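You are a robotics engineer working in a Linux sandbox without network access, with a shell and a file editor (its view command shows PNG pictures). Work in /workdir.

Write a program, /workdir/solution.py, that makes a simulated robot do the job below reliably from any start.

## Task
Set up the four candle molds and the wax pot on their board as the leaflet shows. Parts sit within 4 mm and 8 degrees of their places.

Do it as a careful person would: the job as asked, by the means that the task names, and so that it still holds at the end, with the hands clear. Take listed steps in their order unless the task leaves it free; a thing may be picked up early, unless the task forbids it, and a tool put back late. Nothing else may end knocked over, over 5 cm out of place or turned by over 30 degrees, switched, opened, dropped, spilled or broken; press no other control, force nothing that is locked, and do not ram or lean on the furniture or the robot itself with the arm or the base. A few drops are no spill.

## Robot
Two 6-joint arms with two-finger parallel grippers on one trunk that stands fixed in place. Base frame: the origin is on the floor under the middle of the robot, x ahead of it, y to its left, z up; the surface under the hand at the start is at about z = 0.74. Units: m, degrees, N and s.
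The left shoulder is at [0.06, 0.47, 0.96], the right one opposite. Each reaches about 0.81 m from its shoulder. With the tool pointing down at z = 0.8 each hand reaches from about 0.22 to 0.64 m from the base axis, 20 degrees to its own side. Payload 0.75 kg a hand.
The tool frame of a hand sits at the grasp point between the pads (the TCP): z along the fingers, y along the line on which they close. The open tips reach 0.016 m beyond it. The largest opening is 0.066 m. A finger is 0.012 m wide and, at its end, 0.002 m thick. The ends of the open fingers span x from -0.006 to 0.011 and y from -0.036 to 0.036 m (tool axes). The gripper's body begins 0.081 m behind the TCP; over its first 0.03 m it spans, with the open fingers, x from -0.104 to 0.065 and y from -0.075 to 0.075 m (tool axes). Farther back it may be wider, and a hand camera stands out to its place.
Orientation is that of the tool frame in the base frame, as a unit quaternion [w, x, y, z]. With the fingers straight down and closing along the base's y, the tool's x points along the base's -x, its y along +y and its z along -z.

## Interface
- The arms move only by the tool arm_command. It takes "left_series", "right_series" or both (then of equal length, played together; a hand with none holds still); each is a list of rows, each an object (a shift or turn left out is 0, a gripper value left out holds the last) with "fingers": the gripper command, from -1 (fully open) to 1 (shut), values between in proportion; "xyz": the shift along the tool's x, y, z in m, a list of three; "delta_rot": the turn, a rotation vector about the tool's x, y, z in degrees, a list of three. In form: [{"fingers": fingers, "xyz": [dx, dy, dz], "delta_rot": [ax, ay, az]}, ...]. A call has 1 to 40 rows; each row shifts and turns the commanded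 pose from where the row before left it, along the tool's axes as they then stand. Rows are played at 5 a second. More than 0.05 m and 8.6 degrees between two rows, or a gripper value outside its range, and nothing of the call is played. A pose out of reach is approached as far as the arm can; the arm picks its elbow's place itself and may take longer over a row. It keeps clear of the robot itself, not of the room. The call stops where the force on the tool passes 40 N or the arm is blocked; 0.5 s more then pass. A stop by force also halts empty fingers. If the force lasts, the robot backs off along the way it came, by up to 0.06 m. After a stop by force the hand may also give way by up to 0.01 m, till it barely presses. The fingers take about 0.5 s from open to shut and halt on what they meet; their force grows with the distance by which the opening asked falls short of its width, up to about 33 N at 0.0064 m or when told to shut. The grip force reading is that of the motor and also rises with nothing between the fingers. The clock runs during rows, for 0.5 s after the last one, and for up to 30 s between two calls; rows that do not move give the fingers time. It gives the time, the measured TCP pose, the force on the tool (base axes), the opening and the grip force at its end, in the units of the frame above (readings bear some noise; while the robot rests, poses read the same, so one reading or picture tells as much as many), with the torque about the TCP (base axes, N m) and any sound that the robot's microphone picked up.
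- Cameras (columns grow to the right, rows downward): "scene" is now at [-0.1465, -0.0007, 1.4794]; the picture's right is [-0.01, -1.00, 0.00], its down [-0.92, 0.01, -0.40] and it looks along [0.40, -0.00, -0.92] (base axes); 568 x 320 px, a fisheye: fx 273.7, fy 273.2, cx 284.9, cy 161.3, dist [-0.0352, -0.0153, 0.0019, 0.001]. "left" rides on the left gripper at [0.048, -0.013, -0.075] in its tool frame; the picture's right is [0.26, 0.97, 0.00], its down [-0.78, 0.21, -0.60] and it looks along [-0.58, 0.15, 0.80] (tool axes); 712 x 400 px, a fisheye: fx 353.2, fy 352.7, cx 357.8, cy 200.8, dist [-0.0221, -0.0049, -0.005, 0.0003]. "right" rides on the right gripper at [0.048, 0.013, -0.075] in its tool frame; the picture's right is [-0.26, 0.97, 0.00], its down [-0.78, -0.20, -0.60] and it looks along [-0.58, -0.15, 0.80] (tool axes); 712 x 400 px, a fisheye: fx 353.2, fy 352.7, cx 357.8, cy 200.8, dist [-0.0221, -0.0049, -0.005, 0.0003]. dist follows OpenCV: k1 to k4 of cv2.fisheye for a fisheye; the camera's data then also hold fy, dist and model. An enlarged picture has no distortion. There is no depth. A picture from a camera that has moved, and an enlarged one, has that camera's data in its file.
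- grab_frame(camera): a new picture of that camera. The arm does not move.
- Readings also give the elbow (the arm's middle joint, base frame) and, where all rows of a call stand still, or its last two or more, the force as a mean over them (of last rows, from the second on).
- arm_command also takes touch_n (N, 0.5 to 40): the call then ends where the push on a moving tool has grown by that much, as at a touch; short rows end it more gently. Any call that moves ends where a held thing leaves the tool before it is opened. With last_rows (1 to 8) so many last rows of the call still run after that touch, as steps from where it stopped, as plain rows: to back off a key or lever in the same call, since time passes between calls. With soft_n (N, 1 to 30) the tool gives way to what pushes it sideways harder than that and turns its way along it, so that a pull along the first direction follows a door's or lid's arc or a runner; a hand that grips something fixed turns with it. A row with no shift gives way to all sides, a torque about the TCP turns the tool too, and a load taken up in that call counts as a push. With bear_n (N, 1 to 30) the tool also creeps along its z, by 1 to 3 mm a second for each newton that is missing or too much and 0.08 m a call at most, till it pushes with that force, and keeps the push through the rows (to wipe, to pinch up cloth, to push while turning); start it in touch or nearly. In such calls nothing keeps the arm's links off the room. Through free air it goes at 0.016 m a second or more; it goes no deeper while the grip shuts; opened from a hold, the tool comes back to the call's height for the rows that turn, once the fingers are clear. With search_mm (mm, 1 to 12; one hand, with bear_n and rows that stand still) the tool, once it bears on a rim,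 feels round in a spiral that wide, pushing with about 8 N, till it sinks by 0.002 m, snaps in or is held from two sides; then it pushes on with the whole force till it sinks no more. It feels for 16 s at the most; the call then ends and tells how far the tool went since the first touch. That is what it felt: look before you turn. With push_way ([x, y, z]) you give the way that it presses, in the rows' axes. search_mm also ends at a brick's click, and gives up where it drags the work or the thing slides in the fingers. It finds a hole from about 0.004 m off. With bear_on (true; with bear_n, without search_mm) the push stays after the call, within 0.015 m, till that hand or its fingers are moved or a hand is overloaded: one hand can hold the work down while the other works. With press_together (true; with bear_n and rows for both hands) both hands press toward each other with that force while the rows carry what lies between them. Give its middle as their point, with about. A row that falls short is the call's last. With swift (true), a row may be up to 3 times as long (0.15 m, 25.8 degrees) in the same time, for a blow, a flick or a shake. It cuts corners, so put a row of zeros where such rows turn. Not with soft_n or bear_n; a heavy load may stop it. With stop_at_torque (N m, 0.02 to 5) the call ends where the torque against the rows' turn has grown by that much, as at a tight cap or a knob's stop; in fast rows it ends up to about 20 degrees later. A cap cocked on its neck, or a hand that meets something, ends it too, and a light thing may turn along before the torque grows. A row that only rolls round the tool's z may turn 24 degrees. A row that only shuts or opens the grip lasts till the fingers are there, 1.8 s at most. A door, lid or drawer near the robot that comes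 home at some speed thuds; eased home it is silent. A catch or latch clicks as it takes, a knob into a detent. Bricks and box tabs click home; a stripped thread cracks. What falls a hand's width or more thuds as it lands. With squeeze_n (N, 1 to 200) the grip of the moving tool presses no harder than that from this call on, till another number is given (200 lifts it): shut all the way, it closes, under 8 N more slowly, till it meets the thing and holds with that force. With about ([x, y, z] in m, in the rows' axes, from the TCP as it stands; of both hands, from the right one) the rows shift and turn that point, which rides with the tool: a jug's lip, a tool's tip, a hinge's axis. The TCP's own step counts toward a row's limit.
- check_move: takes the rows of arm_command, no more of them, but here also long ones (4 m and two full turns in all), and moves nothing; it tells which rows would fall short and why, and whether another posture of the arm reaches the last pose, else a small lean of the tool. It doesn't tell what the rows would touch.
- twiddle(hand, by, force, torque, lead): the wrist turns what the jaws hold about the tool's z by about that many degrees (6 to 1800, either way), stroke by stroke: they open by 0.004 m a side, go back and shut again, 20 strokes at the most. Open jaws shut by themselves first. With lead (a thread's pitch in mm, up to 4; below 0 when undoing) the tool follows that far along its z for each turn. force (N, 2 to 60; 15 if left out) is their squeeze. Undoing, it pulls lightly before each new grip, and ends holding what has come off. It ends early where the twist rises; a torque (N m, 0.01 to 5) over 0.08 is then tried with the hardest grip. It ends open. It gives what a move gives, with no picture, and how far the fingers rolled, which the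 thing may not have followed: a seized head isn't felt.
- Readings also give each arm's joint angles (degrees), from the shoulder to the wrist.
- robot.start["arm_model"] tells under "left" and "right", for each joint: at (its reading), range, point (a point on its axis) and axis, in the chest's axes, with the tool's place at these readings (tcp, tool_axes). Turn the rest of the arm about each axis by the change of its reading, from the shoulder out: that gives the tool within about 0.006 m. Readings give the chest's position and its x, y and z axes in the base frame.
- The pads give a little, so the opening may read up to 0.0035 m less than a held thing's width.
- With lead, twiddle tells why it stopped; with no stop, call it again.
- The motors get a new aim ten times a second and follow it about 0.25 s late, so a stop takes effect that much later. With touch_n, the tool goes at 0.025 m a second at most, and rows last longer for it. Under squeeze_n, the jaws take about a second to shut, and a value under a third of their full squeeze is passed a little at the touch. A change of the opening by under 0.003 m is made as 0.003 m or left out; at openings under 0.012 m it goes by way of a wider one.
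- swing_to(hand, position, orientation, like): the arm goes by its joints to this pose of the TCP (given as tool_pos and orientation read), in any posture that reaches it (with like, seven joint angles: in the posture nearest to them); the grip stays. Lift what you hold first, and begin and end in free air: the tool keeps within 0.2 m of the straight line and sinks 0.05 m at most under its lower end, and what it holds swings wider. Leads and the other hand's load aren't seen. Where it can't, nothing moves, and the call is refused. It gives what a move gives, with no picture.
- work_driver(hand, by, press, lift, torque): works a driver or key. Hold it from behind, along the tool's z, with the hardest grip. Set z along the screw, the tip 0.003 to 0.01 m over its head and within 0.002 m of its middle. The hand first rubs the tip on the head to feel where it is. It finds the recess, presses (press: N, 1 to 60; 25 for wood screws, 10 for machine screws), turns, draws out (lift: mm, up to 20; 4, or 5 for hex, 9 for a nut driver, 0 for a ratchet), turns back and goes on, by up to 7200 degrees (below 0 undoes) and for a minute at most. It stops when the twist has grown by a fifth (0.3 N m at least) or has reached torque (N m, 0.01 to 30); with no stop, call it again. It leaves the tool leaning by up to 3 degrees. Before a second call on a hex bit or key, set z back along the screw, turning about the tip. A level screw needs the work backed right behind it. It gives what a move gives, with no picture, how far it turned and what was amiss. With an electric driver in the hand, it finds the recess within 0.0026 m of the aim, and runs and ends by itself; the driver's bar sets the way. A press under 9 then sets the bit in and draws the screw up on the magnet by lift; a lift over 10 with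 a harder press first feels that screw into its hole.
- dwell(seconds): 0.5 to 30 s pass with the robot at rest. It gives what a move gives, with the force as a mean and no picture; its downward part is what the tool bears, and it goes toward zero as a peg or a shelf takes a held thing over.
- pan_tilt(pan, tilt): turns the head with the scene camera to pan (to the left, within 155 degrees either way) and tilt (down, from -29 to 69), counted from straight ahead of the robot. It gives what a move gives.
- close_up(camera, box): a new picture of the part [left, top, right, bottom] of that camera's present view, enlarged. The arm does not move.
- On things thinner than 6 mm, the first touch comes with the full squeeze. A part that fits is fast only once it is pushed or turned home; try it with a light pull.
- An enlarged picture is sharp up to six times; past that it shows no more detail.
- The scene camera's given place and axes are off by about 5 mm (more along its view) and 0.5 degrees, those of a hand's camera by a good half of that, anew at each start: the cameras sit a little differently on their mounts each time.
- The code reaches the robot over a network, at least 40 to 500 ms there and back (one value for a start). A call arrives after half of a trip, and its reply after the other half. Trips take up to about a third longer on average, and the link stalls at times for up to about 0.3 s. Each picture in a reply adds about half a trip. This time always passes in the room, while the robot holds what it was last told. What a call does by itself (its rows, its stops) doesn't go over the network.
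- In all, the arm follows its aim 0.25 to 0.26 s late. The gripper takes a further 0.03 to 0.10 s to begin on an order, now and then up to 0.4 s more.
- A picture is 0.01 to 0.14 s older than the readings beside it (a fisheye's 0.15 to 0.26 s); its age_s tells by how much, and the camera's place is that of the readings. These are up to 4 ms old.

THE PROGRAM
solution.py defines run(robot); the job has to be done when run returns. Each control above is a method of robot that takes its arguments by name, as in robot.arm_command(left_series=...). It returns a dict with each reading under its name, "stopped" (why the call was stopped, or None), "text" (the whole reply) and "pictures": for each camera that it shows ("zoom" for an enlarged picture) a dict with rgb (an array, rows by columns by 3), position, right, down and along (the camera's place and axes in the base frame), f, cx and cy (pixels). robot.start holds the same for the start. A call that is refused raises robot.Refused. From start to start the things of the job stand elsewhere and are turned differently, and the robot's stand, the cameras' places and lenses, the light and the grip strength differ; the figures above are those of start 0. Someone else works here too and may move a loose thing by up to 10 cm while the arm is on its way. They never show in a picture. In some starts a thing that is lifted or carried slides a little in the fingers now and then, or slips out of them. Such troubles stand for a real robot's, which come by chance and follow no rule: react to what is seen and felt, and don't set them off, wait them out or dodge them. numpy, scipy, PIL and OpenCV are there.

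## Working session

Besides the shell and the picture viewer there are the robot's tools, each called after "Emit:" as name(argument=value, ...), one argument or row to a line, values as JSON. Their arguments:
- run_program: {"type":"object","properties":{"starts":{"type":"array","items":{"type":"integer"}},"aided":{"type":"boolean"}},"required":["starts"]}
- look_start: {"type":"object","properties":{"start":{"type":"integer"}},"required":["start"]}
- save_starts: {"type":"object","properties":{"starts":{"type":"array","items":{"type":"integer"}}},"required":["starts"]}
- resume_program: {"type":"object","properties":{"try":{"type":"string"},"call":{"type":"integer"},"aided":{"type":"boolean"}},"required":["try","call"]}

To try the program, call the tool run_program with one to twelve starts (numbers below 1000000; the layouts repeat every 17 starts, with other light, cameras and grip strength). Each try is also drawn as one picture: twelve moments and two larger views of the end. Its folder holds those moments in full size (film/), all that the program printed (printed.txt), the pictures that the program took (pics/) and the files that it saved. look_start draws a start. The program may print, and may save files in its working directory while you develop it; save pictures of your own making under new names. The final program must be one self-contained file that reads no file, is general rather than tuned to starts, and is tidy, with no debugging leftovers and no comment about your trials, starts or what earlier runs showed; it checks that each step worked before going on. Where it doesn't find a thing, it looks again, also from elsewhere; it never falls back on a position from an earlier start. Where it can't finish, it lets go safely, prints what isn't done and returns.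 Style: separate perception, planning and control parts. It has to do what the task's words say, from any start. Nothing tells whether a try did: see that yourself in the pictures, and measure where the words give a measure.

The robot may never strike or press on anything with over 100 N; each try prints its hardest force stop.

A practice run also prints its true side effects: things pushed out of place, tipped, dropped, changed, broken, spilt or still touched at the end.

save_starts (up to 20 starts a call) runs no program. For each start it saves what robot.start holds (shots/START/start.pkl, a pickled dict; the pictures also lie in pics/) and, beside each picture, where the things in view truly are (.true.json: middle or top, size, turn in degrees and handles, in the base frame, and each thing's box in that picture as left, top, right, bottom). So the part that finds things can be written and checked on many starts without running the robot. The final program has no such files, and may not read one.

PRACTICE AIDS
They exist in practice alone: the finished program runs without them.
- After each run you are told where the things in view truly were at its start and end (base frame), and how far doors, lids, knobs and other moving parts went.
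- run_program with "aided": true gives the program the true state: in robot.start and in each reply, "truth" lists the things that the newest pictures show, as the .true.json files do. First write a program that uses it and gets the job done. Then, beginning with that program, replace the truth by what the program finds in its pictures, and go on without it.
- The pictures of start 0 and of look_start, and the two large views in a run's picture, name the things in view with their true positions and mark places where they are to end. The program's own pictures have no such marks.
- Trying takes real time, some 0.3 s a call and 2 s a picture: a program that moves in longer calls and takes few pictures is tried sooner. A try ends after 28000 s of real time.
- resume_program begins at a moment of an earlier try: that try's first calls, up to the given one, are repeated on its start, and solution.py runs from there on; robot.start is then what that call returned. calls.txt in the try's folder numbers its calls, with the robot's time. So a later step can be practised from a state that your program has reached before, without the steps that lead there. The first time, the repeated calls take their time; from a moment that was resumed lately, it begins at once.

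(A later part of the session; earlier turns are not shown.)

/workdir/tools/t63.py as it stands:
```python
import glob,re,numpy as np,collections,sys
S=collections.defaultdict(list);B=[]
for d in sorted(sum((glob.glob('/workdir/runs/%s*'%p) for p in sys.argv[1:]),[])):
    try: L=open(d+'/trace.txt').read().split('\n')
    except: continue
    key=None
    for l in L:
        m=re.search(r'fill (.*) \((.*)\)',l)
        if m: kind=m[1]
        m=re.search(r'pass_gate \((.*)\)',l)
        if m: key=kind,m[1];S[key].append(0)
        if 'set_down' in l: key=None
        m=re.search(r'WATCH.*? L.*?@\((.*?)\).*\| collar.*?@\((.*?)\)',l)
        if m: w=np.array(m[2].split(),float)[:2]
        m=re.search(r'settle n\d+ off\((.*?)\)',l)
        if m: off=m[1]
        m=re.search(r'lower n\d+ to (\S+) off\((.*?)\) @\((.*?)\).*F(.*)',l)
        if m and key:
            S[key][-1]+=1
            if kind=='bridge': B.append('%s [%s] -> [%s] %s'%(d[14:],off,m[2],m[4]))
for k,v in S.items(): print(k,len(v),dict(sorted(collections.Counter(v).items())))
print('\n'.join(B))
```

```bash
cd /workdir; sed -n 200,360p src/50_plan.py; cat tools/dbg.py
```

```text
                for index in peaks(spots[roomy], -awkward[roomy], 0.05, 6) for yaw in yaws]

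    def by_table(self, kind, takes, puts, cloud):
        """The cost of moving a part by way of a free spot on the table, and the plan for getting it there."""
        best = np.inf, None
        for where in self.free_poses(kind, cloud):
            there = [Stances(arm, kind, puts[0].grips, where, LIFT, cloud) for arm in self.arms]
            cost, take, put = same_grip(takes, there)
            cost += 6 + same_grip(there, puts)[0] if cost < best[0] else np.inf
            if cost < best[0]:
                best = cost, Plan(take, put, arrives=False)
        return best

    def by_air(self, kind, takes, puts):
        """The cost and plan of passing a part from hand to hand, by way of its side grips where once won't do."""
        best, ends = (np.inf, None), {stances.arm: stances.all()[:16] for stances in puts}
        holds = [(take.cost + take.grip.cost, take, take, ()) for stances in takes for take in stances.all()]
        for _ in range(3):
            holds.sort(key=lambda hold: hold[0])
            for arm in self.arms:
                for put in ends[arm]:
                    cost, _, take, meetings = pass_on(kind, holds, put, best[0])
                    if cost < best[0]:
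                        best = cost, Plan(take, put, meetings)
            holds = [pass_on(kind, holds, Stance(arm, grip, None, 0), best[0] - MEETING_COST)
                     for arm in self.arms for grip in kind.side_grips]
        return best

    def resting_place(self, arm):
        """A pose on the table in which the arm can put its load down: as near to upright as it can, else as it hangs."""
        load, cloud, closing = arm.load, self.scene.cloud(without=arm.load), arm.load.local[1, :3]
        turns = [pose(turn=closing * angle * DEG) for angle in (0, -8, 8, -16, 16)] + [DOWN @ load.local]
        for turn, where in itertools.product(turns, self.free_poses(load.kind, cloud)):
            for stance in Stances(arm, load.kind, [arm.grip], where @ load.kind.resting(turn), LIFT, cloud).all():
                return stance.where
        raise Trouble(f"there is no room to put the {load.kind.name} down")

    def route(self, arm, goal):
        """The sections of a path in joint angles to the goal's, as low as it can be while it clears all things."""
        start = arm.angles()
        cloud = np.vstack([self.scene.cloud(without=arm.load), *(other.skin() for other in self.arms if other is not arm)])
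        lowest = min(arm.calibration.forward(angles)[2, 3] for angles in (start, goal))
        best = -np.inf, None
        for level in lowest + np.arange(0, 0.3, 0.03):
            up, down = climb(arm, start, level), climb(arm, goal, level)
            across = np.linspace(up[-1], down[-1], int(np.abs(down[-1] - up[-1]).max() / (2 * DEG)) + 2)
            gap = np.inf
            for angles in across:
                gap = min(gap, loaded_clearance(arm, angles, cloud))
                if gap <= best[0]:
                    break
            if gap > best[0]:
                best = gap, (up[1:], across[1:], down[-2::-1])
            if gap > 22 * MM:
                break
        return best[1]

    def viewing_postures(self, arm, spots, heights, sight=(-0.42, 0, 0.91)):
        """Easy postures, the plainest first, in which a line of sight of the hand's camera meets one of the spots."""
        cloud, options = self.scene.cloud(), []
        for spot, height, yaw, tilt, roll in itertools.product(spots, heights, range(-135, 136, 45), (-25, 0, 25), (-20, 0, 20)):
            tool = pose(turn=(0, 0, yaw * DEG)) @ DOWN @ pose(turn=(roll * DEG, tilt * DEG, 0))
            line = tool[:3, :3] @ sight
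            tool[:3, 3] = spot + line * height / line[2] - tool[:3, :3] @ arm.mount[:3, 3]
            angles = arm.calibration.solve(tool)
            if (posture_cost(arm, tool) < 3 and angles[2] > 38 * DEG and line[2] < -0.7
                    and clearance(raised(tool, -20 * MM), WIDEST, cloud) > 30 * MM):
                options.append((abs(tilt) + abs(roll) + abs(yaw) / 3 - 1000 * height, angles))
        return [angles for _, angles in sorted(options, key=lambda option: option[0])]

    def postures_round(self, arm, spot):
        """Postures for seeing a spot from three sides that are far apart."""
        postures = self.viewing_postures(arm, [spot], (0.19, 0.23))
        eyes = [carry(arm.calibration.forward(angles), arm.mount[:3, 3]) for angles in postures]
        chosen = [0] if postures else []
        while 0 < len(chosen) < 3:
            chosen.append(KDTree([eyes[index] for index in chosen]).query(eyes)[0].argmax())
        return [postures[index] for index in chosen]

    def calibration_posture(self, arm, tried):
        """A posture for seeing the board: first a plain one, then the one about which the calibration knows least."""
        spots = carry(self.scene.board.pose, [(along, 0, BOARD_TOP * MM) for along in (-0.14, 0, 0.12)])
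        postures = [angles for angles in self.viewing_postures(arm, spots, (0.17, 0.22), (-0.3, 0, 0.95))
                    if all(np.abs(angles - other).max() > 10 * DEG for other in tried)]
        if not postures:
            raise Trouble(f"the {arm.side} hand can't get a view of the board")
        return max(postures if tried else postures[:1],
                   key=lambda angles: np.linalg.norm(arm.calibration.deviations(angles) / spread(1, 0.3)))


def pass_on(kind, holds, wanted, limit):
    """The cheapest way, under a limit, from one of the other arm's holds to a wanted stance.

    A hold is its cost, its stance, the stance that took the part, and the meetings since; the cheap ones come first.
    """
    best = np.inf, wanted, None, ()
    for cost, stance, take, meetings in holds:
        cost += MEETING_COST + wanted.cost + wanted.grip.cost
        if cost >= min(best[0], limit):
            break
        if stance.arm is not wanted.arm:
            extra, pair = meeting(kind, stance.arm, stance.grip, wanted.arm, wanted.grip)
            if cost + extra < min(best[0], limit):
                best = cost + extra, wanted, take, (*meetings, pair)
    return best


@lru_cache(maxsize=None)
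def meeting(kind, giver, giving, taker, taking):
    """The cost and stances of the easiest hand-over from one grip to another, each hand coming from its own side."""
    best = np.inf, None
    for turn in kind.alike(np.eye(4))[::1 if kind.folds else 6]:
        gap = gap_between_hands(giving, taking, turn)
        if gap > 12 * MM:
            wheres = MEETING_POSES @ pose(-carry(giving.tool, FINGER_TIP))
            costs, sides = (max(0, 30 * MM - gap) / (8 * MM)) ** 2, 0
            for arm, grip in ((giver, giving.tool), (taker, turn @ taking.tool)):
                tools = wheres @ grip
                costs = costs + sum(posture_cost(arm, at) for at in (tools, backed(tools, 2 * STAND_OFF)))
                costs = costs + (np.arccos(np.clip(-tools[:, 2, 2], -1, 1)) / (60 * DEG)) ** 2
                sides = sides + backed(tools, arm.chain.hand)[:, 1, 3] * np.sign(arm.chain.shoulder[1])
            costs = np.where(sides > 0.2, costs / 2, np.inf)
            if costs.min() < best[0]:
                where = wheres[costs.argmin()]
                best = costs.min(), (Stance(giver, giving, where, 0), Stance(taker, taking, where @ turn, 0))
    return best


def gap_between_hands(giving, taking, turn):
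    """How far two hands stay apart on a part, the taker's grip being turned about the part's axis."""
    relative = inverse(giving.tool) @ turn @ taking.tool
    if relative[2, 2] > np.cos(55 * DEG):
        return 0.0
    giver, taker = hand_shape(round(giving.opening, 3)), hand_shape(round(taking.opening, 3))
    return min(giver.distance(carry(relative, taker.skin)).min(), taker.distance(carry(inverse(relative), giver.skin)).min())


def climb(arm, angles, level):
    """Joint angles on the way up to a height of the tool: straight up as far as the arm reaches, then by its shoulder."""
    tool, path = arm.calibration.forward(angles), [angles]
    rise = max(0.0, level - tool[2, 3])
    for height in np.linspace(0, rise, int(np.ceil(rise / 0.02 - 1e-6)) + 1)[1:]:
        if posture_cost(arm, raised(tool, height)) == np.inf:
            swing = (level - arm.calibration.forward(path[-1])[2, 3]) / np.linalg.norm(tool[:2, 3] - arm.chain.shoulder[:2])
            return np.array(path + [path[-1] - (0, swing, 0, 0, 0, 0)])
        path.append(arm.calibration.solve(raised(tool, height)))


def loaded_clearance(arm, angles, cloud):
    """How far the hand and its load stay from the points of a cloud and from the table."""
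    tool = arm.calibration.forward(angles)
    gap = min(clearance(tool, max(arm.width(), arm.opening), cloud), tool[2, 3] - TABLE_Z - 0.02, ledge_gap(tool))
    if arm.load:
        load = Thing(arm.load.kind, tool @ arm.load.local)
        near = cloud[(np.abs(cloud - load.middle()) < 0.1).all(axis=1)]
        gap = min(gap, load.distance(near).min(initial=1), load.corners()[:, 2].min() - TABLE_Z)
    return gap
# ---- debug harness ----
import pickle, io, os, time, traceback, sys
np.set_printoptions(precision=2, suppress=True, linewidth=220)
class DBG:
    out=None; n=0; k=0; job=None; truth={}; depth=0; log=[]; sight=[]; dir='.'; cpu=0; snap=True
def tr(*a):
    J=DBG.job
    DBG.out.write('%4d %6.1f '%(DBG.n,J.link.readings.get('t',0) if J else 0)+'  '*DBG.depth+' '.join(str(x) for x in a)+'\n'); DBG.out.flush()
def mm(v): return '('+' '.join('%.1f'%(x*1e3) for x in np.ravel(v))+')'
def dg(v): return '('+' '.join('%.1f'%(x/DEG) for x in np.ravel(v))+')'
def _names():
    N={}
    for k,v in list(globals().items()):
        if isinstance(v,Kind):
            N[id(v)]=('K',k); N[id(v.shape)]=('S',k)
            for i,g in enumerate(v.grips+v.spare_grips): N[id(g)]=('G',k,i)
    return N
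class _P(pickle.Pickler):
    def persistent_id(s,o):
        if o is s.robot: return ('R',)
        if o is s.robot.Refused: return ('X',)
        if isinstance(o,View): return ('N',)
        if isinstance(o,Place): return ('P',[i for i,p in enumerate(DBG.job.places) if p is o][0]) if any(p is o for p in DBG.job.places) else None
        return s.N.get(id(o))
class _U(pickle.Unpickler):
    def persistent_load(s,p):
        g=globals()
        return {'R':lambda:s.robot,'X':lambda:s.robot.Refused,'N':lambda:None,'K':lambda:g[p[1]],'S':lambda:g[p[1]].shape,'G':lambda:(g[p[1]].grips+g[p[1]].spare_grips)[p[2]],'P':lambda:s.places[p[1]]}[p[0]]()
    def find_class(s,m,n): return globals()[n] if n in globals() and isinstance(globals()[n],type) and not m.startswith(('numpy','scipy')) else super().find_class(m,n)
def freeze(obj):
    J=DBG.job; f=io.BytesIO(); p=_P(f); p.robot=J.link.robot; p.N=_names()
    keep=J.link.readings; J.link.readings={k:v for k,v in keep.items() if k not in('pictures','truth','text')}
    import types
    m=sys.modules.get(Job.__module__)
    if m is None or getattr(m,'Job',None) is not Job:
        m=types.ModuleType(Job.__module__) if m is None else m; sys.modules[Job.__module__]=m
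        for k,v in globals().items():
            if isinstance(v,type): setattr(m,k,v)
    try: p.dump(obj)
    finally: J.link.readings=keep
    return f.getvalue()
def thaw(b,robot):
    u=_U(io.BytesIO(b)); u.robot=robot; u.places=leaflet_steps(); return u.load()
_call=Link.call
def call(self,name,**a):
    r=_call(self,name,**a); DBG.n+=1
    if r.get('truth'):
        for t in r['truth']: DBG.truth[t['name'],t.get('id',tuple(np.round(t['centre'],2)))]=t
        DBG.last=r['truth']
    e={k:v for k,v in r.items() if k!='pictures'}
    e['pictures']={c:{**{k:v for k,v in p.items() if k!='rgb'},'png':cv2.imencode('.png',p['rgb'][:,:,::-1])[1] if not os.path.isdir('pics') else None} for c,p in (r.get('pictures') or {}).items()}
    DBG.log.append((name,a,e))
    if r.get('stopped'): tr('STOPPED',r['stopped'])
    if 'heard' in r.get('text','') or 'sound' in r.get('text',''): tr('SOUND',[l for l in r['text'].split('\n') if 'heard' in l or 'sound' in l])
    return r
Link.call=call
_si=Sighting.__init__
def si(self,*a,**k): _si(self,*a,**k); DBG.sight.append(self)
Sighting.__init__=si
def overlay(sightings,gamma=0.7,scale=1,raw=False):
    view=sightings[0].view
    im=(255*(view.rgb/255).clip(0,1)**gamma).astype(np.uint8)
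    if scale!=1: im=cv2.resize(im,None,fx=scale,fy=scale,interpolation=cv2.INTER_CUBIC)
    for s in ([] if raw else sightings):
        s.pick_edges(most=1500)
        if len(s.points)==0: continue
        s.measure(4)
        ok=((np.abs(s.offsets)<max(1.2,0.3*MM*s.scale()))&(s.weights>0.3)).any(axis=1)
        for p,o in zip(s.pixels,ok): cv2.circle(im,tuple((((p+0.5)*scale-0.5)*16).astype(int)),20,(0,255,255) if o else (255,0,255),-1,cv2.LINE_AA,4)
    return im
TN={'board':'mold board','wide panel':'side panel','narrow panel':'side panel','collar':'clamp collar','bridge':'long bridge'}
def true_board():
    for t in getattr(DBG,'last',[]):
        if t['name']=='mold board': DBG.tb=t
    t=getattr(DBG,'tb',None)
    if t is None: return None
    y=t['yaw']*DEG; y+=np.pi*round((yaw_of(DBG.job.scene.board.pose)-y)/np.pi)
    return upright(*t['centre'][:2],TABLE_Z,y)
def vs_truth(thing):
    B=true_board()
    if B is None: return ''
    W=B@inverse(DBG.job.scene.board.pose); P=W@thing.pose
    c=carry(P,thing.shape.middle)
    ts=[t for t in DBG.last if t['name']==TN.get(thing.kind.name,thing.kind.name)]
    if not ts: return ''
    t=min(ts,key=lambda t:np.linalg.norm(np.array(t['centre'])-c))
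    e=B[:3,:3].T@(c-np.array(t['centre']))
    if np.linalg.norm(e)>0.04: return ''
    return 'ERR %s yaw %.1f tilt %.1f/%s'%(mm(e),wrapped(yaw_of(P)-t['yaw']*DEG,np.pi/2)/DEG if thing.kind.folds else 0,lean_of(P)/DEG,t.get('tilt'))
def inb(p):
    r=inverse(DBG.job.scene.board.pose)@p
    return mm(r[:3,3])+dg([np.arctan2(r[0,2],r[2,2]),np.arctan2(r[1,2],r[2,2]),yaw_of(r)])
def wrap_eye(name):
    f=getattr(Eyes,name)
    def g(self,*a,**k):
        DBG.sight=[]; n0=DBG.n; sc=DBG.job.scene
        if DBG.snap:
            os.makedirs('snap',exist_ok=True); open('snap/%04d_%s.pkl'%(n0+1,name),'wb').write(freeze((DBG.job,a,k)))
        arm=a[0] if a and isinstance(a[0],Arm) else None
        before={t:t.pose for t in sc.all}; lost=sc.lost(); hold=arm.load.local if arm and arm.load else None; t0=time.process_time(); res='RAISED'; tool=arm.pose if arm else None
        try:
            res=f(self,*a,**k); return res
        finally:
            dt=time.process_time()-t0
            if lost:
                for t in sc.all:
                    if t in lost or t not in before: tr('  ',t.kind.name,'LOST' if t.lost else mm(t.pose[:3,3])+dg([yaw_of(t.pose),lean_of(t.pose)])+' '+vs_truth(t))
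            if arm is None or name=='scan':
                DBG.sight=[Sighting(v,t,sc.things()) for v in dict.fromkeys(s.view for s in list(DBG.sight)) for t in sc.things()]
                tr(name.upper(),'%.1fs'%dt)
            ss=list({(id(s.view),id(s.thing)):s for s in DBG.sight}.values()); txt=[]
            if arm and name!='scan':
                for s in ss:
                    th=s.thing
                    if not isinstance(th,Thing): txt.append('b%.2f/%d'%(s.support(),len(s.points)))
                    elif th not in before: continue
                    elif th.kind in (BOARD,RACK,BLOCK):
                        c=carry(inverse(before[th]),arm.pose[:3,3])*(1,1,0)
                        txt.append('%s%.2f/%d'%(th.kind.name[0],s.support(),len(s.points))+mm(carry(th.pose,c)-carry(before[th],c)))
                    elif th is arm.load:
                        d=step_between(hold,th.local)
                        txt+=['L%.2f/%d'%(s.support(),len(s.points)),'dh'+mm(d[:3])+dg(d[3:]),'@'+inb(th.pose),vs_truth(th)]
                    else: txt+=['| %s %.2f/%d'%(th.kind.name[:6],s.support(),len(s.points)),'@'+inb(th.pose),vs_truth(th)]
                if name=='calibrate':
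                    d=step_between(tool,arm.pose); txt.append('dT'+mm(d[:3])+'%.1f'%(np.linalg.norm(d[3:])/DEG))
                tr(name.upper(),arm.side[0],*txt,'%.1fs'%dt,'' if res is None else res)
            for i,v in enumerate(dict.fromkeys(s.view for s in ss)):
                os.makedirs('ov',exist_ok=True)
                cv2.imwrite('ov/%04d_%s.jpg'%(n0+1+i,name),overlay([s for s in ss if s.view is v and (s.thing in sc.all or not isinstance(s.thing,Thing))] or ss[:1])[:,:,::-1],[1,92])
    setattr(Eyes,name,g)
for _n in ('survey','scan','find_mount','calibrate','find_part','check_load','watch','is_seated'): wrap_eye(_n)
def wrap(cls,name,pre=None,post=None):
    f=getattr(cls,name)
    def g(self,*a,**k):
        if pre: tr(name,pre(self,*a,**k))
        n0=DBG.n; DBG.depth+=bool(pre)
        try: r=f(self,*a,**k)
        finally: DBG.depth-=bool(pre)
        if post:
            m=post(self,r,DBG.n-n0,*a,**k)
            if m is not None: tr(name,m)
        return r
    setattr(cls,name,g)
_ff=Eyes.find_fallen
def ff(self,part,looks):
    os.makedirs('snap',exist_ok=True);os.makedirs('ov',exist_ok=True);t0=time.process_time()
    open('snap/%04d_fallen.pkl'%DBG.n,'wb').write(freeze((DBG.job,part,[(v.camera,b) for v,b in looks])))
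    merit,found=search_fallen(*zip(*looks),part,self.scene.things());t=Thing(part.kind,found)
    if merit>LEAST_MERIT: part.pose,part.lost=found,False
    tr('FALLEN',part.kind.name,'%.2f'%merit,'moved',mm(found[:3,3]-part.fell_from[:3,3]),'lean %.0f'%(lean_of(found)/DEG),vs_truth(t),'%.1fs'%(time.process_time()-t0))
    cv2.imwrite('ov/%04d_fallen.jpg'%DBG.n,np.hstack([overlay([Sighting(v,t,b)]) for v,b in looks])[:,:,::-1])
Eyes.find_fallen=ff
def sdesc(st):
    T=st.tool();q=st.arm.calibration.solve(T)/DEG
    return '%s lean%.0f c%.1f w%.0f q%s'%(st.arm.side[0],np.arccos(np.clip(-T[2,2],-1,1))/DEG,st.cost,st.grip.width*1e3,q.round().astype(int))
def frc(arm): return 'F'+str(np.array(arm.link.readings[arm.side+'_wrist_force']).round(0).astype(int))
def _fill(s,place,n):
    if DBG.snap:
        os.makedirs('snap',exist_ok=True); open('snap/%04d_fill.pkl'%DBG.n,'wb').write(freeze(DBG.job))
    return '%s %s'%(place.kind.name,mm(place.seat[:3,3]))
wrap(Job,'fill',_fill); wrap(Job,'pass_gate',lambda s,arm,seat,gates,gate:mm(gate)); wrap(Job,'recover',lambda s,*a:'')
wrap(Job,'take',lambda s,st,p:sdesc(st)); wrap(Job,'insert',lambda s,arm,seat,g:sdesc(Stance(arm,arm.grip,s.scene.board.pose@seat,0))); wrap(Job,'set_down',lambda s,arm,w:sdesc(Stance(arm,arm.grip,w,0))); wrap(Job,'hand_over',lambda s,a,b:sdesc(a)+' -> '+sdesc(b))
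wrap(Job,'lower',None,lambda s,r,n,arm,goal,h:'n%d to %.1f off%s @%s %s %s'%(n,h*1e3,mm(arm.load.pose[:3,3]-goal[:3,3]),inb(arm.load.pose),frc(arm),vs_truth(arm.load) if 0 else ''))
wrap(Arm,'settle',None,lambda s,r,n,tool,point,tol,free=1:'n%d off%s %.1f %s'%(n,mm(carry(s.pose,point)-carry(tool,point)),apart(s.pose,tool)[1]/DEG,frc(s)))
wrap(Arm,'set_fingers',None,lambda s,r,n,o:'%.1f -> %.1f g%.1f %s'%(o*1e3,s.width()*1e3,s.link.readings[s.side+'_gripper_force'],frc(s)) if n else None)
_print=print
def print(*a):
    _print(*a)
    if DBG.out: tr('PRINT',*a)
def run(robot):
    DBG.out=open('trace.txt','w'); t0=time.process_time()
    try:
        if RESUME:
            DBG.job=thaw(RESUME[1],robot); DBG.n=RESUME[0]; DBG.job.link.readings.update(robot.start); DBG.job.run()
        else:
            DBG.job=Job(robot); DBG.last=robot.start.get('truth') or []; DBG.job.run()
    except BaseException as e:
        tr(traceback.format_exc()); print('EXC',repr(e))
    finally:
        print('placed',len(DBG.job.scene.placed),'calls',DBG.n,'t',DBG.job.link.readings.get('t'),'cpu',round(time.process_time()-t0))
        pickle.dump(DBG.log,open('calls.pkl','wb'))
RESUME=None
```

```bash
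cd /workdir/tools; cat ed.py; cat t64.py; export OMP_NUM_THREADS=1 OPENBLAS_NUM_THREADS=1; python3 t63.py '02[1-9]' 03 2>&1 | tail -30
```

```text
def sub(p,a,b,new):
    p='/workdir/'+p;s=open(p).read();i=s.index(a);j=s.index(b,i) if b else len(s);open(p,'w').write(s[:i]+new+s[j:])
def rep(p,a,b,n=1):
    p='/workdir/'+p;s=open(p).read();assert s.count(a)==n or n==0 and a in s,(a,s.count(a));open(p,'w').write(s.replace(a,b))
V,SE,EY,PL,CO,JO,KI,MO,SH,GE,KN=['src/%s.py'%n for n in '30_view 31_search 32_eyes 50_plan 60_control 70_job 22_kinds 21_models 20_shape 10_geometry 40_kin'.split()];DB='tools/dbg.py'
import glob,re,numpy as np,collections,sys,pickle
np.set_printoptions(precision=1,suppress=True,linewidth=200)
KIND=sys.argv[1]
for d in sorted(sum((glob.glob('/workdir/runs/%s*'%p) for p in sys.argv[2:]),[])):
    try: L=open(d+'/trace.txt').read().split('\n');log=pickle.load(open(d+'/calls.pkl','rb'))
    except: continue
    key=None
    for l in L:
        m=re.search(r'fill (.*) \((.*)\)',l)
        if m: kind=m[1]
        if 'pass_gate' in l: key=1
        if 'set_down' in l: key=None
        m=re.search(r'insert (\w) lean(\d+).*q\[(.*)\]',l)
        if m: side={'l':'left','r':'right'}[m[1]];q=m[3]
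        m=re.search(r'WATCH.*? L.*?@\((.*?)\)\(.*?\) (?:ERR \((.*?)\))?.*\| collar.*?@\((.*?)\)\(.*?\) (?:ERR \((.*?)\))?',l)
        if m: err=np.array(m[2].split(),float)-np.array(m[4].split(),float) if m[2] and m[4] else np.zeros(3)*np.nan
        m=re.search(r'settle n\d+ off\((.*?)\)',l)
        if m: off=np.array(m[1].split(),float)
        m=re.search(r'(\d+) .*lower n(\d+) to (\S+) off\((.*?)\) @\((.*?)\).*F(.*)',l)
        if m and key and kind==KIND:
            n,k=int(m[1]),int(m[2]);P=[np.array(log[i][2][side+'_tool_pos'])*1e3 for i in range(n-k-1,n) if side+'_tool_pos' in log[i][2]]
            if len(P)==k: P=[np.array(log[n-k-2][2][side+'_tool_pos'])*1e3]+P
            F=[log[i][2][side+'_wrist_force'][2] for i in range(n-k,n)]
            print(d[14:],side[0],q[:14],'estErr(x,y)',np.array([err[1],-err[0]]),'off',off,'->',*[(off+p-P[0]) for p in P[1:]],np.round(F))
023_start42 [0.4 0.0 0.9] -> [1.5 -0.8 2.2] [1 0 4] 
023_start43 [-0.3 0.0 -0.3] -> [0.2 0.0 0.6] [-4  4 -2] 
025_start21 [0.6 -0.5 0.4] -> [0.2 -0.1 -1.2] [-4  6  2] 
025_start21 [-0.3 0.3 -1.2] -> [2.3 2.0 2.5] [5 3 7] 
025_start28 [0.8 0.2 0.1] -> [2.1 -2.8 3.2] [ 0 -2  6] 
025_start28 [-0.7 -0.2 0.8] -> [0.1 0.7 -2.1] [2 1 2] 
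027_start36 [0.4 -0.6 0.1] -> [4.6 -2.1 10.6] [ 0  0 16] 
027_start36 [0.2 0.0 -0.7] -> [1.4 -1.4 10.1] [ 1 -2  4] 
027_start36 [-0.7 -0.3 0.1] -> [3.7 -2.5 10.5] [-3  0 15] 
027_start36 [-0.2 0.0 -0.6] -> [1.6 -0.3 3.2] [-2  1  5] 
027_start37 [-0.1 0.4 -0.5] -> [1.0 -0.7 0.2] [-1  1  3] 
027_start41 [0.1 -0.6 0.3] -> [1.1 -2.9 10.0] [-6  5  2] 
027_start41 [-0.3 -0.6 -1.7] -> [1.1 -1.2 1.5] [ 5 -3  1] 
027_start49 [-0.4 -0.7 -0.2] -> [4.6 -3.5 13.0] [-2  2 10] 
027_start49 [-0.6 -0.1 1.1] -> [2.4 -2.9 8.3] [-4  0  7] 
029_start36 [-0.1 0.4 0.5] -> [-0.2 0.1 0.1] [-1  0  3] 
029_start38 [-0.4 -0.3 -1.0] -> [1.3 -0.1 0.6] [-6 -3  1] 
029_start40 [-0.3 0.0 -0.6] -> [2.0 -2.1 2.0] [ 3 -2  8] 
029_start40 [0.0 0.1 -0.2] -> [2.4 -0.3 10.7] [ 2 -2  4] 
029_start40 [-0.2 -0.8 0.5] -> [1.4 -0.3 0.8] [ 3 -2  4] 
029_start49 [-0.0 0.3 0.2] -> [4.7 -1.0 9.5] [ 4  1 10] 
029_start49 [-0.5 -0.4 0.6] -> [0.6 -0.4 -0.2] [ 0 -1  1] 
032_start17 [0.4 0.3 -0.5] -> [3.6 -1.6 7.3] [-1  0  8] 
032_start17 [0.7 0.3 0.5] -> [4.5 -1.1 10.1] [-3  2 10] 
032_start17 [0.6 -0.2 -0.7] -> [3.1 0.5 13.7] [-1  2  5] 
032_start17 [-0.5 0.1 0.1] -> [1.5 -1.0 2.9] [-2  2  4] 
032_start34 [0.3 0.3 -1.1] -> [1.7 -0.5 6.7] [-2  1  8] 
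032_start34 [0.2 0.2 -1.0] -> [4.2 -1.4 10.6] [-3  1  8] 
032_start34 [-0.3 0.6 0.1] -> [3.9 -0.7 10.4] [ 0  0 10] 
032_start34 [-0.3 0.5 -0.4] -> [1.9 -0.5 4.2] [-1  0  6] 
```

```bash
cd /workdir/tools; export OMP_NUM_THREADS=1 OPENBLAS_NUM_THREADS=1; timeout 300 python3 t64.py bridge 03 2>&1 | tail -50 | cut -c1-220; cat drop.py; cat skip.py; cat st.py
```

```text
032_start17 l  28  31  82  1 estErr(x,y) [ 0.6 -0.3] off [ 0.4  0.3 -0.5] -> [ 0.6 -0.1 -6. ] [ 2.9 -1.4 -8.9] [1. 8.]
032_start17 l  28  31  82  1 estErr(x,y) [-0.1  0.2] off [0.7 0.3 0.5] -> [ 0.9  0.3 -5.3] [ 3.9 -1.  -6.1] [ 1. 10.]
032_start17 l  28  31  82  1 estErr(x,y) [-0.2 -0.2] off [ 0.6 -0.2 -0.7] -> [ 2.8  0.5 -2.3] [5.]
032_start17 l  28  31  82  1 estErr(x,y) [ 0.4 -0.6] off [-0.5  0.1  0.1] -> [ 0.6  0.1 -6.2] [  1.1  -0.9 -14. ] [2. 4.]
032_start34 l  33  37  71  - estErr(x,y) [-0.3  0.7] off [ 0.3  0.3 -1.1] -> [ 0.6  0.4 -6.7] [ 1.3 -0.4 -9.4] [4. 8.]
032_start34 l  33  37  71  - estErr(x,y) [-0.6 -0.8] off [ 0.2  0.2 -1. ] -> [ 0.4 -0.2 -5.2] [ 3.6 -1.2 -5.5] [-2.  8.]
032_start34 l  33  37  71  - estErr(x,y) [ 0.3 -0.9] off [-0.3  0.6  0.1] -> [ 0.3 -0.1 -5.4] [ 3.4 -0.6 -5.6] [ 1. 10.]
032_start34 l  33  37  71  - estErr(x,y) [0.8 0.2] off [-0.3  0.5 -0.4] -> [ 0.2  1.5 -5.3] [  1.5  -0.2 -11.9] [2. 6.]
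START=int(os.getcwd().split('start')[-1])
A=['floor seal','wide panel','narrow panel','collar','bridge','long wick pin'];B=['votive mold','short wick pin','wick bar','wax pot']
MODE=START//17%4
DROPS=[[(k,'hover') for k in B]+[(k,'lift') for k in B],[(k,'lift') for k in A],[(k,'hover') for k in A],[]][MODE]
_init=Job.__init__
def init(self,robot):
    _init(self,robot)
    self.places=self.places[8:] if MODE==0 else self.places[:8]
Job.__init__=init
def provoke(arm,phase):
    if arm.load and (arm.load.kind.name,phase) in DROPS:
        DROPS.remove((arm.load.kind.name,phase));tr('PRINT','DROP',arm.load.kind.name,phase)
        arm.set_fingers(arm.grip.opening);arm.link.call('dwell',seconds=0.5);arm.set_fingers(0.0);arm.aim=None
        raise Trouble('dropped')
_cl=Eyes.check_load
def cl(self,arm): provoke(arm,'lift');return _cl(self,arm)
Eyes.check_load=cl
_w=Eyes.watch
def w(self,arm,*a): provoke(arm,'hover');return _w(self,arm,*a)
Eyes.watch=w
_ns=Job.next_step
def ns(self):
    try: _ns(self)
    except Trouble as e:
        p=self.planner.next_place(self.places);print('SKIP',p.kind.name)
        self.places=[x for x in self.places if x is not p and not any(p in g for g in x.gates.values())]
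        if any(a.load for a in self.arms): raise
        for t in self.scene.lost(): self.scene.all.remove(t)
Job.next_step=ns
MOST_ATTEMPTS=6

_init=Job.__init__
def init(self,robot):
    _init(self,robot)
    st=int(os.getcwd().split('start')[-1])
    if st//17%2==1: self.places=self.places[8:]
Job.__init__=init
import sys,glob,re,numpy as np
# st.py run-prefix : one line per run with notable events
for d in sorted(glob.glob('/workdir/runs/%s*'%sys.argv[1])):
    out=[];part='';gate='';tries=0;lo={}
    L=open(d+'/trace.txt').read().split('\n')
    for l in L:
        m=re.match(r'\s*(\d+)\s+[\d.]+\s+(\S+)\s*(.*)',l)
        if not m:
            if l and not l.startswith(' '): out.append(l[:110])
            continue
        n,w,r=m.groups()
        if w=='fill': part=r.split(' (')[0]
        if w in('pass_gate','set_down'): gate=r[:8];tries=0
        if w=='lower':
            tries+=1
            if tries>1: out.append('%s:%s%s#%d'%(n,part,gate,tries))
            f=np.abs(np.array(re.search(r'F\[(.*?)\]',r).group(1).split(),float)).max()
            if f>11: out.append('%s:%s F%d'%(n,part,f))
        if w in('PRINT',) and not r.startswith(('placed','Placed','EXC','All parts')): out.append('%s:%s %s'%(n,part,r.replace('; the commanded pose is now the measured one','')[:100]))
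        if w=='FALLEN': out.append('%s:FALLEN %s'%(n,r))
        if w=='SOUND': out.append('%s:%s %s'%(n,part,r[:60]))
        if w in('hand_over','set_down'): out.append('%s:%s %s'%(n,part,w))
        if w in('WATCH','CHECK_LOAD','FIND_PART','IS_SEATED'):
            for k,s in re.findall(r'(?:\b([Lbrp])|\| \S+ \S*\s*)(\d\.\d\d)/\d\d',r):
                key=w[:2]+k+('.'+part[:8] if k in('','L') else '')
                if float(s)<lo.get(key,(9,))[0]: lo[key]=(float(s),n)
            m=re.search(r'dh\((.*?)\)\((.*?)\)',r)
            if m:
                a,b=[np.array(x.split(),float) for x in m.groups()]
                if np.abs(a).max()>2 or np.abs(b).max()>3: out.append('%s:%s dh%s%s'%(n,part,a,b))
    print(d.split('/')[-1],'; '.join(out))
    print('    low:',' '.join('%s=%.2f@%s'%(k,*v) for k,v in sorted(lo.items(),key=lambda x:x[1])[:6] if v[0]<0.6))
```

```bash
cd /workdir/tools; export OMP_NUM_THREADS=1 OPENBLAS_NUM_THREADS=1; cat t63.py; python3 t63.py '02[1-9]' 03 2>&1 | head -22; cat t62.py; python3 t62.py '02[3-9]' 03 2>&1 | tail -20
```

```text
import glob,re,numpy as np,collections,sys
S=collections.defaultdict(list);B=[]
for d in sorted(sum((glob.glob('/workdir/runs/%s*'%p) for p in sys.argv[1:]),[])):
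    try: L=open(d+'/trace.txt').read().split('\n')
    except: continue
    key=None
    for l in L:
        m=re.search(r'fill (.*) \((.*)\)',l)
        if m: kind=m[1]
        m=re.search(r'pass_gate \((.*)\)',l)
        if m: key=kind,m[1];S[key].append(0)
        if 'set_down' in l: key=None
        m=re.search(r'WATCH.*? L.*?@\((.*?)\).*\| collar.*?@\((.*?)\)',l)
        if m: w=np.array(m[2].split(),float)[:2]
        m=re.search(r'settle n\d+ off\((.*?)\)',l)
        if m: off=m[1]
        m=re.search(r'lower n\d+ to (\S+) off\((.*?)\) @\((.*?)\).*F(.*)',l)
        if m and key:
            S[key][-1]+=1
            if kind=='bridge': B.append('%s [%s] -> [%s] %s'%(d[14:],off,m[2],m[4]))
for k,v in S.items(): print(k,len(v),dict(sorted(collections.Counter(v).items())))
print('\n'.join(B))
('floor seal', '6.0') 17 {0: 1, 1: 14, 2: 2}
('wide panel', '36.0') 34 {0: 1, 1: 33}
('wide panel', '20.0') 33 {1: 32, 6: 1}
('narrow panel', '100.0') 32 {0: 1, 1: 29, 2: 2}
('narrow panel', '36.0') 31 {1: 31}
('narrow panel', '20.0') 31 {1: 28, 2: 3}
('collar', '10.0') 16 {0: 1, 1: 13, 2: 2}
('bridge', '13.0') 18 {0: 1, 1: 9, 2: 5, 4: 3}
('long wick pin', '92.0') 16 {0: 1, 1: 14, 5: 1}
('long wick pin', '10.0') 15 {1: 14, 5: 1}
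('votive mold', '20.0') 40 {0: 1, 1: 37, 2: 2}
('short wick pin', '46.0') 39 {0: 2, 1: 35, 2: 1, 8: 1}
('wick bar', '38.0') 34 {1: 27, 2: 6, 3: 1}
('wick bar', '4.0') 34 {1: 29, 2: 3, 3: 2}
('wax pot', '20.0') 11 {0: 1, 1: 10}
023_start17 [-0.3 -0.2 -0.6] -> [0.8 -1.0 2.1] [ 0 -1  2] 
023_start39 [0.2 -0.5 0.9] -> [3.8 -2.8 11.8] [-3  2 11] 
023_start39 [0.3 0.2 -0.2] -> [0.1 -0.1 0.4] [0 0 1] 
023_start42 [0.4 0.0 0.9] -> [1.5 -0.8 2.2] [1 0 4] 
023_start43 [-0.3 0.0 -0.3] -> [0.2 0.0 0.6] [-4  4 -2] 
025_start21 [0.6 -0.5 0.4] -> [0.2 -0.1 -1.2] [-4  6  2] 
025_start21 [-0.3 0.3 -1.2] -> [2.3 2.0 2.5] [5 3 7] 
import glob,re,numpy as np,collections
S=collections.defaultdict(list)
for d in sorted(glob.glob('/workdir/runs/02[1-9]*')+glob.glob('/workdir/runs/03*')):
    try: L=open(d+'/trace.txt').read().split('\n')
    except: continue
    for l in L:
        m=re.search(r'fill (.*) \((.*)\)',l)
        if m: kind=m[1];seat=np.array(m[2].split(),float)
        m=re.search(r'IS_SEATED.*\| .*? (\d\.\d\d)/\d+ @\((.*?)\)\((.*?)\)(.*)',l)
        if m and float(m[1])>0.3:
            p=np.array(m[2].split(),float)-seat;a=np.array(m[3].split(),float);t=re.search(r'tilt [\d.]+/(\d+)',m[4])
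            S[kind].append((float(m[1]),np.hypot(*p[:2]),p[2],np.hypot(*a[:2]),int(t[1]) if t else -1))
for k,v in S.items():
    v=np.array(v);print('%-15s n%d sup min %.2f | xy 90%% %.1f max %.1f | dz %.1f..%.1f (5-95 %.1f..%.1f) | lean'%(k,len(v),v[:,0].min(),np.percentile(v[:,1],90),v[:,1].max(),v[:,2].min(),v[:,2].max(),*np.percentile(v[:,2],[5,95])),[(round(float(x[3]),1),int(x[4])) for x in v[np.argsort(-v[:,3])[:7]]])
floor seal      n16 sup min 0.66 | xy 90% 0.5 max 0.6 | dz -0.1..0.3 (5-95 -0.0..0.2) | lean [(0.6, 0), (0.4, 0), (0.4, 0), (0.4, 0), (0.4, 0), (0.3, 0), (0.3, 0)]
wide panel      n33 sup min 0.57 | xy 90% 0.4 max 0.5 | dz -0.1..0.0 (5-95 0.0..0.0) | lean [(1.6, 2), (1.6, 2), (1.4, 2), (1.2, 2), (1.1, 2), (1.0, 1), (0.9, 0)]
narrow panel    n31 sup min 0.71 | xy 90% 0.3 max 0.4 | dz -0.1..0.1 (5-95 0.0..0.1) | lean [(1.6, 2), (1.5, 2), (1.2, 2), (0.8, 0), (0.7, 0), (0.6, 0), (0.5, 0)]
collar          n15 sup min 0.76 | xy 90% 1.3 max 1.5 | dz -0.1..0.4 (5-95 -0.0..0.3) | lean [(0.8, 0), (0.6, 0), (0.6, 0), (0.6, 0), (0.5, 0), (0.4, 0), (0.2, 0)]
bridge          n19 sup min 0.58 | xy 90% 2.2 max 2.4 | dz 0.1..5.1 (5-95 0.2..4.0) | lean [(4.1, 3), (3.6, 3), (3.3, 3), (3.1, 3), (2.9, 3), (1.5, 3), (1.2, 0)]
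long wick pin   n16 sup min 0.37 | xy 90% 0.7 max 1.1 | dz 0.0..7.6 (5-95 0.0..2.0) | lean [(4.3, 19), (4.2, 19), (1.4, 1), (1.3, 1), (1.1, 1), (0.8, 1), (0.8, 1)]
votive mold     n39 sup min 0.78 | xy 90% 1.0 max 1.3 | dz -0.1..0.9 (5-95 -0.1..0.4) | lean [(1.1, 0), (0.9, 0), (0.7, 0), (0.7, 0), (0.7, 0), (0.7, 0), (0.6, 0)]
short wick pin  n36 sup min 0.77 | xy 90% 1.0 max 1.2 | dz -1.9..0.2 (5-95 -0.3..0.1) | lean [(1.7, -1), (1.6, 0), (1.6, 0), (1.3, 0), (1.2, 0), (1.2, 0), (1.2, 0)]
wick bar        n34 sup min 0.71 | xy 90% 2.5 max 2.9 | dz -0.1..0.5 (5-95 0.0..0.3) | lean [(1.2, -1), (1.2, -1), (1.1, 0), (0.9, -1), (0.9, 0), (0.9, 0), (0.8, 0)]
wax pot         n10 sup min 0.80 | xy 90% 0.9 max 1.1 | dz -0.5..0.3 (5-95 -0.4..0.3) | lean [(0.7, -1), (0.7, -1), (0.6, -1), (0.6, -1), (0.5, -1), (0.5, -1), (0.4, -1)]
```

```bash
cd /workdir/runs; grep -H "IS_SEATED.*bridge" 02[1-9]*/trace.txt 03*/trace.txt | sed 's/trace.txt://; s/  */ /g' | cut -c1-170; grep -n -A28 "fill bridge" 032_start34/trace.txt | tail -32 | sed 's/  */ /g' | cut -c1-200
```

```text
023_start17/ 225 445.9 IS_SEATED l b1.00/383(-0.1 -0.1 0.1) | bridge 0.61/247 @(-148.4 0.6 108.2)(0.6 0.8 -0.1) ERR (0.4 -0.8 -1.8) yaw -0.1 tilt 1.0/3 0.5s True
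023_start39/ 257 513.6 IS_SEATED l b0.98/375(-0.3 -0.0 0.0) | bridge 0.72/243 @(-149.7 0.3 108.2)(0.2 0.3 0.1) ERR (-0.6 -0.0 0.2) yaw 0.1 tilt 0.3/0 0.5s True
023_start42/ 216 437.6 IS_SEATED l b1.00/350(-0.3 0.1 -0.0) | bridge 0.66/245 @(-148.4 1.4 108.2)(0.7 0.9 -179.9) ERR (-0.3 0.5 -1.8) yaw 0.1 tilt 1.1/3 0.5s True
023_start43/ 217 463.1 IS_SEATED l b1.00/295(0.1 -0.4 -0.1) | bridge 0.89/231 @(-149.7 0.6 108.3)(-0.1 0.4 -180.0) ERR (0.3 -0.3 0.3) yaw 0.0 tilt 0.5/0 0.5s True
025_start21/ 408 1050.4 IS_SEATED r b1.00/299(-0.3 -0.0 -0.1) | bridge 0.58/238 @(-148.0 -0.3 108.3)(0.2 -0.7 -179.4) ERR (0.8 -0.1 -1.7) yaw 0.6 tilt 0.7/3 0.5s True
025_start28/ 386 960.2 IS_SEATED r b1.00/240(0.9 -0.9 -0.1) | bridge 0.90/242 @(-149.6 0.3 108.2)(0.0 -0.1 -0.0) ERR (-0.3 -0.4 0.2) yaw -0.0 tilt 0.1/0 0.6s True
027_start36/ 225 459.7 IS_SEATED l b1.00/265(0.2 -0.3 -0.1) | bridge 0.82/204 @(-152.0 0.3 113.1)(-0.9 -1.2 -179.7) ERR (-0.1 -0.9 3.1) yaw 0.3 tilt 1.5/3 0.7s False
027_start36/ 227 465.9 IS_SEATED l b0.99/149(0.6 1.9 0.1) | bridge 0.98/244 @(-150.7 0.1 110.9)(-2.9 0.1 -179.9) ERR (0.9 -0.9 0.9) yaw 0.1 tilt 2.9/3 0.8s True
027_start37/ 224 465.3 IS_SEATED l b1.00/386(-0.3 0.1 0.1) | bridge 0.80/236 @(-150.4 0.7 108.2)(-0.5 0.6 0.3) ERR (-0.5 -0.4 0.2) yaw 0.3 tilt 0.8/0 0.9s True
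027_start41/ 311 828.0 IS_SEATED l b1.00/235(-0.7 -0.1 -0.2) | bridge 0.93/238 @(-148.9 0.2 108.5)(0.1 0.2 -179.7) ERR (0.1 1.2 0.5) yaw -0.7 tilt 0.2/0 0.4s True
029_start36/ 224 487.0 IS_SEATED l b0.00/35(0.0 0.0 0.0) | bridge 0.81/208 @(-151.0 0.5 108.1)(-0.4 0.0 0.2) ERR (-1.0 -0.5 0.1) yaw 0.2 tilt 0.4/0 0.5s True
029_start38/ 393 1013.9 IS_SEATED r b0.04/48(0.0 0.0 0.0) | bridge 0.80/235 @(-150.1 -0.1 108.3)(0.1 0.2 179.9) ERR (-0.4 1.3 0.3) yaw -0.1 tilt 0.2/0 0.6s True
029_start40/ 228 497.9 IS_SEATED l b1.00/294(0.1 0.2 -0.1) | bridge 0.80/248 @(-148.6 2.0 111.2)(3.5 0.7 -0.1) ERR (-0.0 0.1 1.2) yaw -0.1 tilt 3.5/3 0.7s False
029_start40/ 230 504.1 IS_SEATED l b0.96/253(-0.4 -0.5 0.3) | bridge 1.00/215 @(-148.4 1.8 110.9)(3.2 0.8 -0.1) ERR (0.1 -0.1 0.9) yaw -0.1 tilt 3.3/3 0.8s False
029_start40/ 242 537.5 IS_SEATED r b0.99/255(0.8 -0.3 -1.6) | bridge 0.00/0 @(-150.0 0.0 108.0)(0.0 -0.0 -0.0) ERR (-2.0 -2.0 -2.0) yaw 0.0 tilt 0.0/3 0.7s False
029_start40/ 277 669.1 IS_SEATED l b1.00/348(-1.1 0.7 -0.1) | bridge 0.69/247 @(-149.5 2.1 108.3)(-0.1 1.2 -0.2) ERR (0.5 0.2 0.3) yaw -0.2 tilt 1.2/0 0.9s True
029_start49/ 232 511.8 IS_SEATED l b1.00/85(0.4 -0.2 -0.0) | bridge 0.99/203 @(-149.6 0.3 108.6)(0.1 0.0 179.9) ERR (-0.5 -0.7 0.6) yaw -0.1 tilt 0.1/0 0.4s True
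032_start17/ 400 976.9 IS_SEATED l b1.00/55(0.0 0.0 0.0) | bridge 0.80/235 @(-150.2 -0.2 108.2)(-0.1 0.0 -179.8) ERR (0.5 -1.0 0.2) yaw 0.2 tilt 0.1/0 0.5s True
032_start34/ 379 1144.1 IS_SEATED l b1.00/101(-0.1 0.1 -0.3) | bridge 0.92/242 @(-150.9 1.0 111.9)(-4.0 0.9 0.1) ERR (0.1 -0.7 1.9) yaw 0.1 tilt 4.1/3 0.9s False
032_start34/ 381 1151.6 IS_SEATED l b1.00/276(0.8 -0.1 0.2) | bridge 1.00/205 @(-151.7 0.4 110.9)(-3.1 0.2 0.1) ERR (-0.6 -1.4 0.9) yaw 0.1 tilt 3.1/3 0.8s True
256- 326 1028.6 set_down l lean13 c0.0 w20 q[ 50 41 88 3 64 -69]
257- 328 1033.6 lower n2 to 0.0 off(1.0 -0.9 1.5) @(-110.6 -168.0 1.4)(-0.3 -0.2 144.8) F[ 1 -2 6] 
258- 329 1034.7 set_fingers 33.5 -> 33.6 g0.1 F[-1 1 0]
259: 330 1037.3 fill bridge (-150.0 0.0 108.0)
260- 330 1037.3 take l lean0 c0.0 w16 q[ 52 34 100 -2 47 -64]
261- 331 1039.1 set_fingers 30.0 -> 29.8 g0.0 F[ 0 0 -2]
262- 333 1041.2 FIND_PART l | bridge 0.86/267 @(-110.8 -168.5 0.1)(0.0 0.0 144.7) ERR (2.4 -0.4 0.1) yaw 0.7 tilt 0.0/0 0.5s 
263- 336 1047.7 settle n3 off(-0.4 -0.3 -0.5) 0.2 F[ 0 -2 -1]
264- 339 1053.3 settle n2 off(0.7 0.4 0.0) 0.1 F[ 1 -2 -1]
265- 340 1054.6 set_fingers 0.0 -> 14.9 g25.8 F[0 0 0]
266- 342 1057.7 CHECK_LOAD l L0.91/196 dh(0.2 -0.0 0.7)(0.1 0.6 0.0) @(-111.3 -168.6 34.9)(-0.4 0.7 144.8) ERR (3.8 -0.6 0.9) yaw -0.2 tilt 0.8/0 0.3s 
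267- 342 1057.7 insert l lean0 c0.0 w16 q[ 33 37 71 -3 73 133]
268- 345 1081.6 pass_gate (13.0)
269- 346 1081.6 WATCH l L0.82/196 dh(-0.4 0.0 -0.2)(0.1 -0.0 -0.1) @(-151.8 -1.4 135.0)(0.4 0.0 0.1) ERR (0.1 -1.2 0.0) yaw 0.1 tilt 0.4/0 b0.68/59(0.0 0.0 0.0) | collar 0.78/278 @(-150.2 0.5 98.3)(0.
270- 347 1085.7 settle n1 off(0.9 0.5 -0.0) 0.1 F[ 4 -2 0]
271- 348 1085.7 WATCH l L0.81/196 dh(-0.0 0.0 -0.1)(-0.0 0.0 0.0) @(-150.8 1.7 123.8)(0.1 0.0 0.1) ERR (-0.3 -1.1 -0.2) yaw 0.1 tilt 0.1/0 b1.00/70(-0.0 -0.3 0.1) | collar 0.81/239 @(-150.2 0.8 98.3)(
272- 350 1091.7 settle n2 off(0.3 0.3 -1.1) 0.1 F[ 4 -3 1]
273- 352 1095.7 lower n2 to 0.0 off(1.7 -0.5 6.7) @(-149.6 2.6 114.7)(-0.5 -0.6 0.3) F[-2 1 8] 
274- 354 1097.5 WATCH l L0.87/190 dh(1.7 0.1 1.2)(0.1 -4.9 0.0) @(-149.4 0.4 125.3)(-4.4 -0.0 -0.0) ERR (0.5 -1.3 1.3) yaw -0.0 tilt 4.4/5 b1.00/71(-0.0 0.2 -0.0) | collar 0.79/251 @(-150.0 0.8 98.3)(
275- 357 1105.1 settle n3 off(0.2 0.2 -1.0) 0.2 F[ 7 -4 1]
276- 359 1109.1 lower n2 to 0.0 off(4.2 -1.4 10.6) @(-148.1 5.1 118.6)(-0.8 -1.2 0.2) F[-3 1 8] 
277- 361 1110.8 WATCH l L0.89/193 dh(-0.2 0.0 0.1)(0.1 0.7 -0.0) @(-151.8 -0.2 124.0)(0.9 0.2 0.1) ERR (0.1 -1.1 1.0) yaw 0.1 tilt 0.9/1 b1.00/99(-0.3 -0.3 -0.1) | collar 0.80/271 @(-150.0 0.6 98.3)(-
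278- 362 1114.5 settle n1 off(-0.7 -0.9 -1.1) 0.2 F[ 4 -2 0]
279- 363 1114.5 WATCH l L0.88/192 dh(0.0 -0.0 0.0)(-0.0 -0.0 -0.0) @(-147.9 0.7 122.8)(0.1 -0.0 0.0) ERR (0.7 -0.8 0.8) yaw 0.0 tilt 0.1/1 b1.00/74(0.3 0.2 0.2) | collar 0.81/237 @(-149.9 0.4 98.3)(-0
280- 368 1125.0 settle n5 off(-0.3 0.6 0.1) 0.3 F[ 0 1 -1]
281- 370 1129.2 lower n2 to 0.0 off(3.9 -0.7 10.4) @(-147.8 5.4 118.4)(-0.3 -1.0 0.3) F[ 0 0 10] 
282- 372 1131.0 WATCH l L0.88/193 dh(-0.1 -0.0 0.0)(-0.0 0.4 0.0) @(-148.9 3.0 125.7)(0.5 -0.1 -0.1) ERR (0.6 -0.7 0.7) yaw 0.9 tilt 0.5/1 b1.00/86(0.0 0.1 -0.1) | collar 0.81/250 @(-149.5 0.0 98.3)(0
283- 373 1134.4 settle n1 off(-0.1 0.3 -0.4) 0.3 F[ 0 0 -1]
284- 374 1134.4 WATCH l L0.89/193 dh(-0.0 0.0 -0.0)(0.0 0.0 -0.0) @(-151.0 -0.9 123.6)(0.2 0.0 0.2) ERR (-0.1 -0.7 0.6) yaw 0.2 tilt 0.2/1 b1.00/77(0.0 -0.2 -0.0) | collar 0.81/263 @(-149.5 0.1 98.3)(
285- 374 1134.4 settle n0 off(-0.3 0.5 -0.4) 0.3 F[ 0 0 -1]
286- 376 1140.2 lower n2 to 0.0 off(1.9 -0.5 4.2) @(-149.9 1.1 112.2)(-0.6 -0.5 0.4) F[-1 0 6] 
287- 377 1141.6 set_fingers 30.0 -> 30.0 g0.0 F[ 3 -2 2]
```

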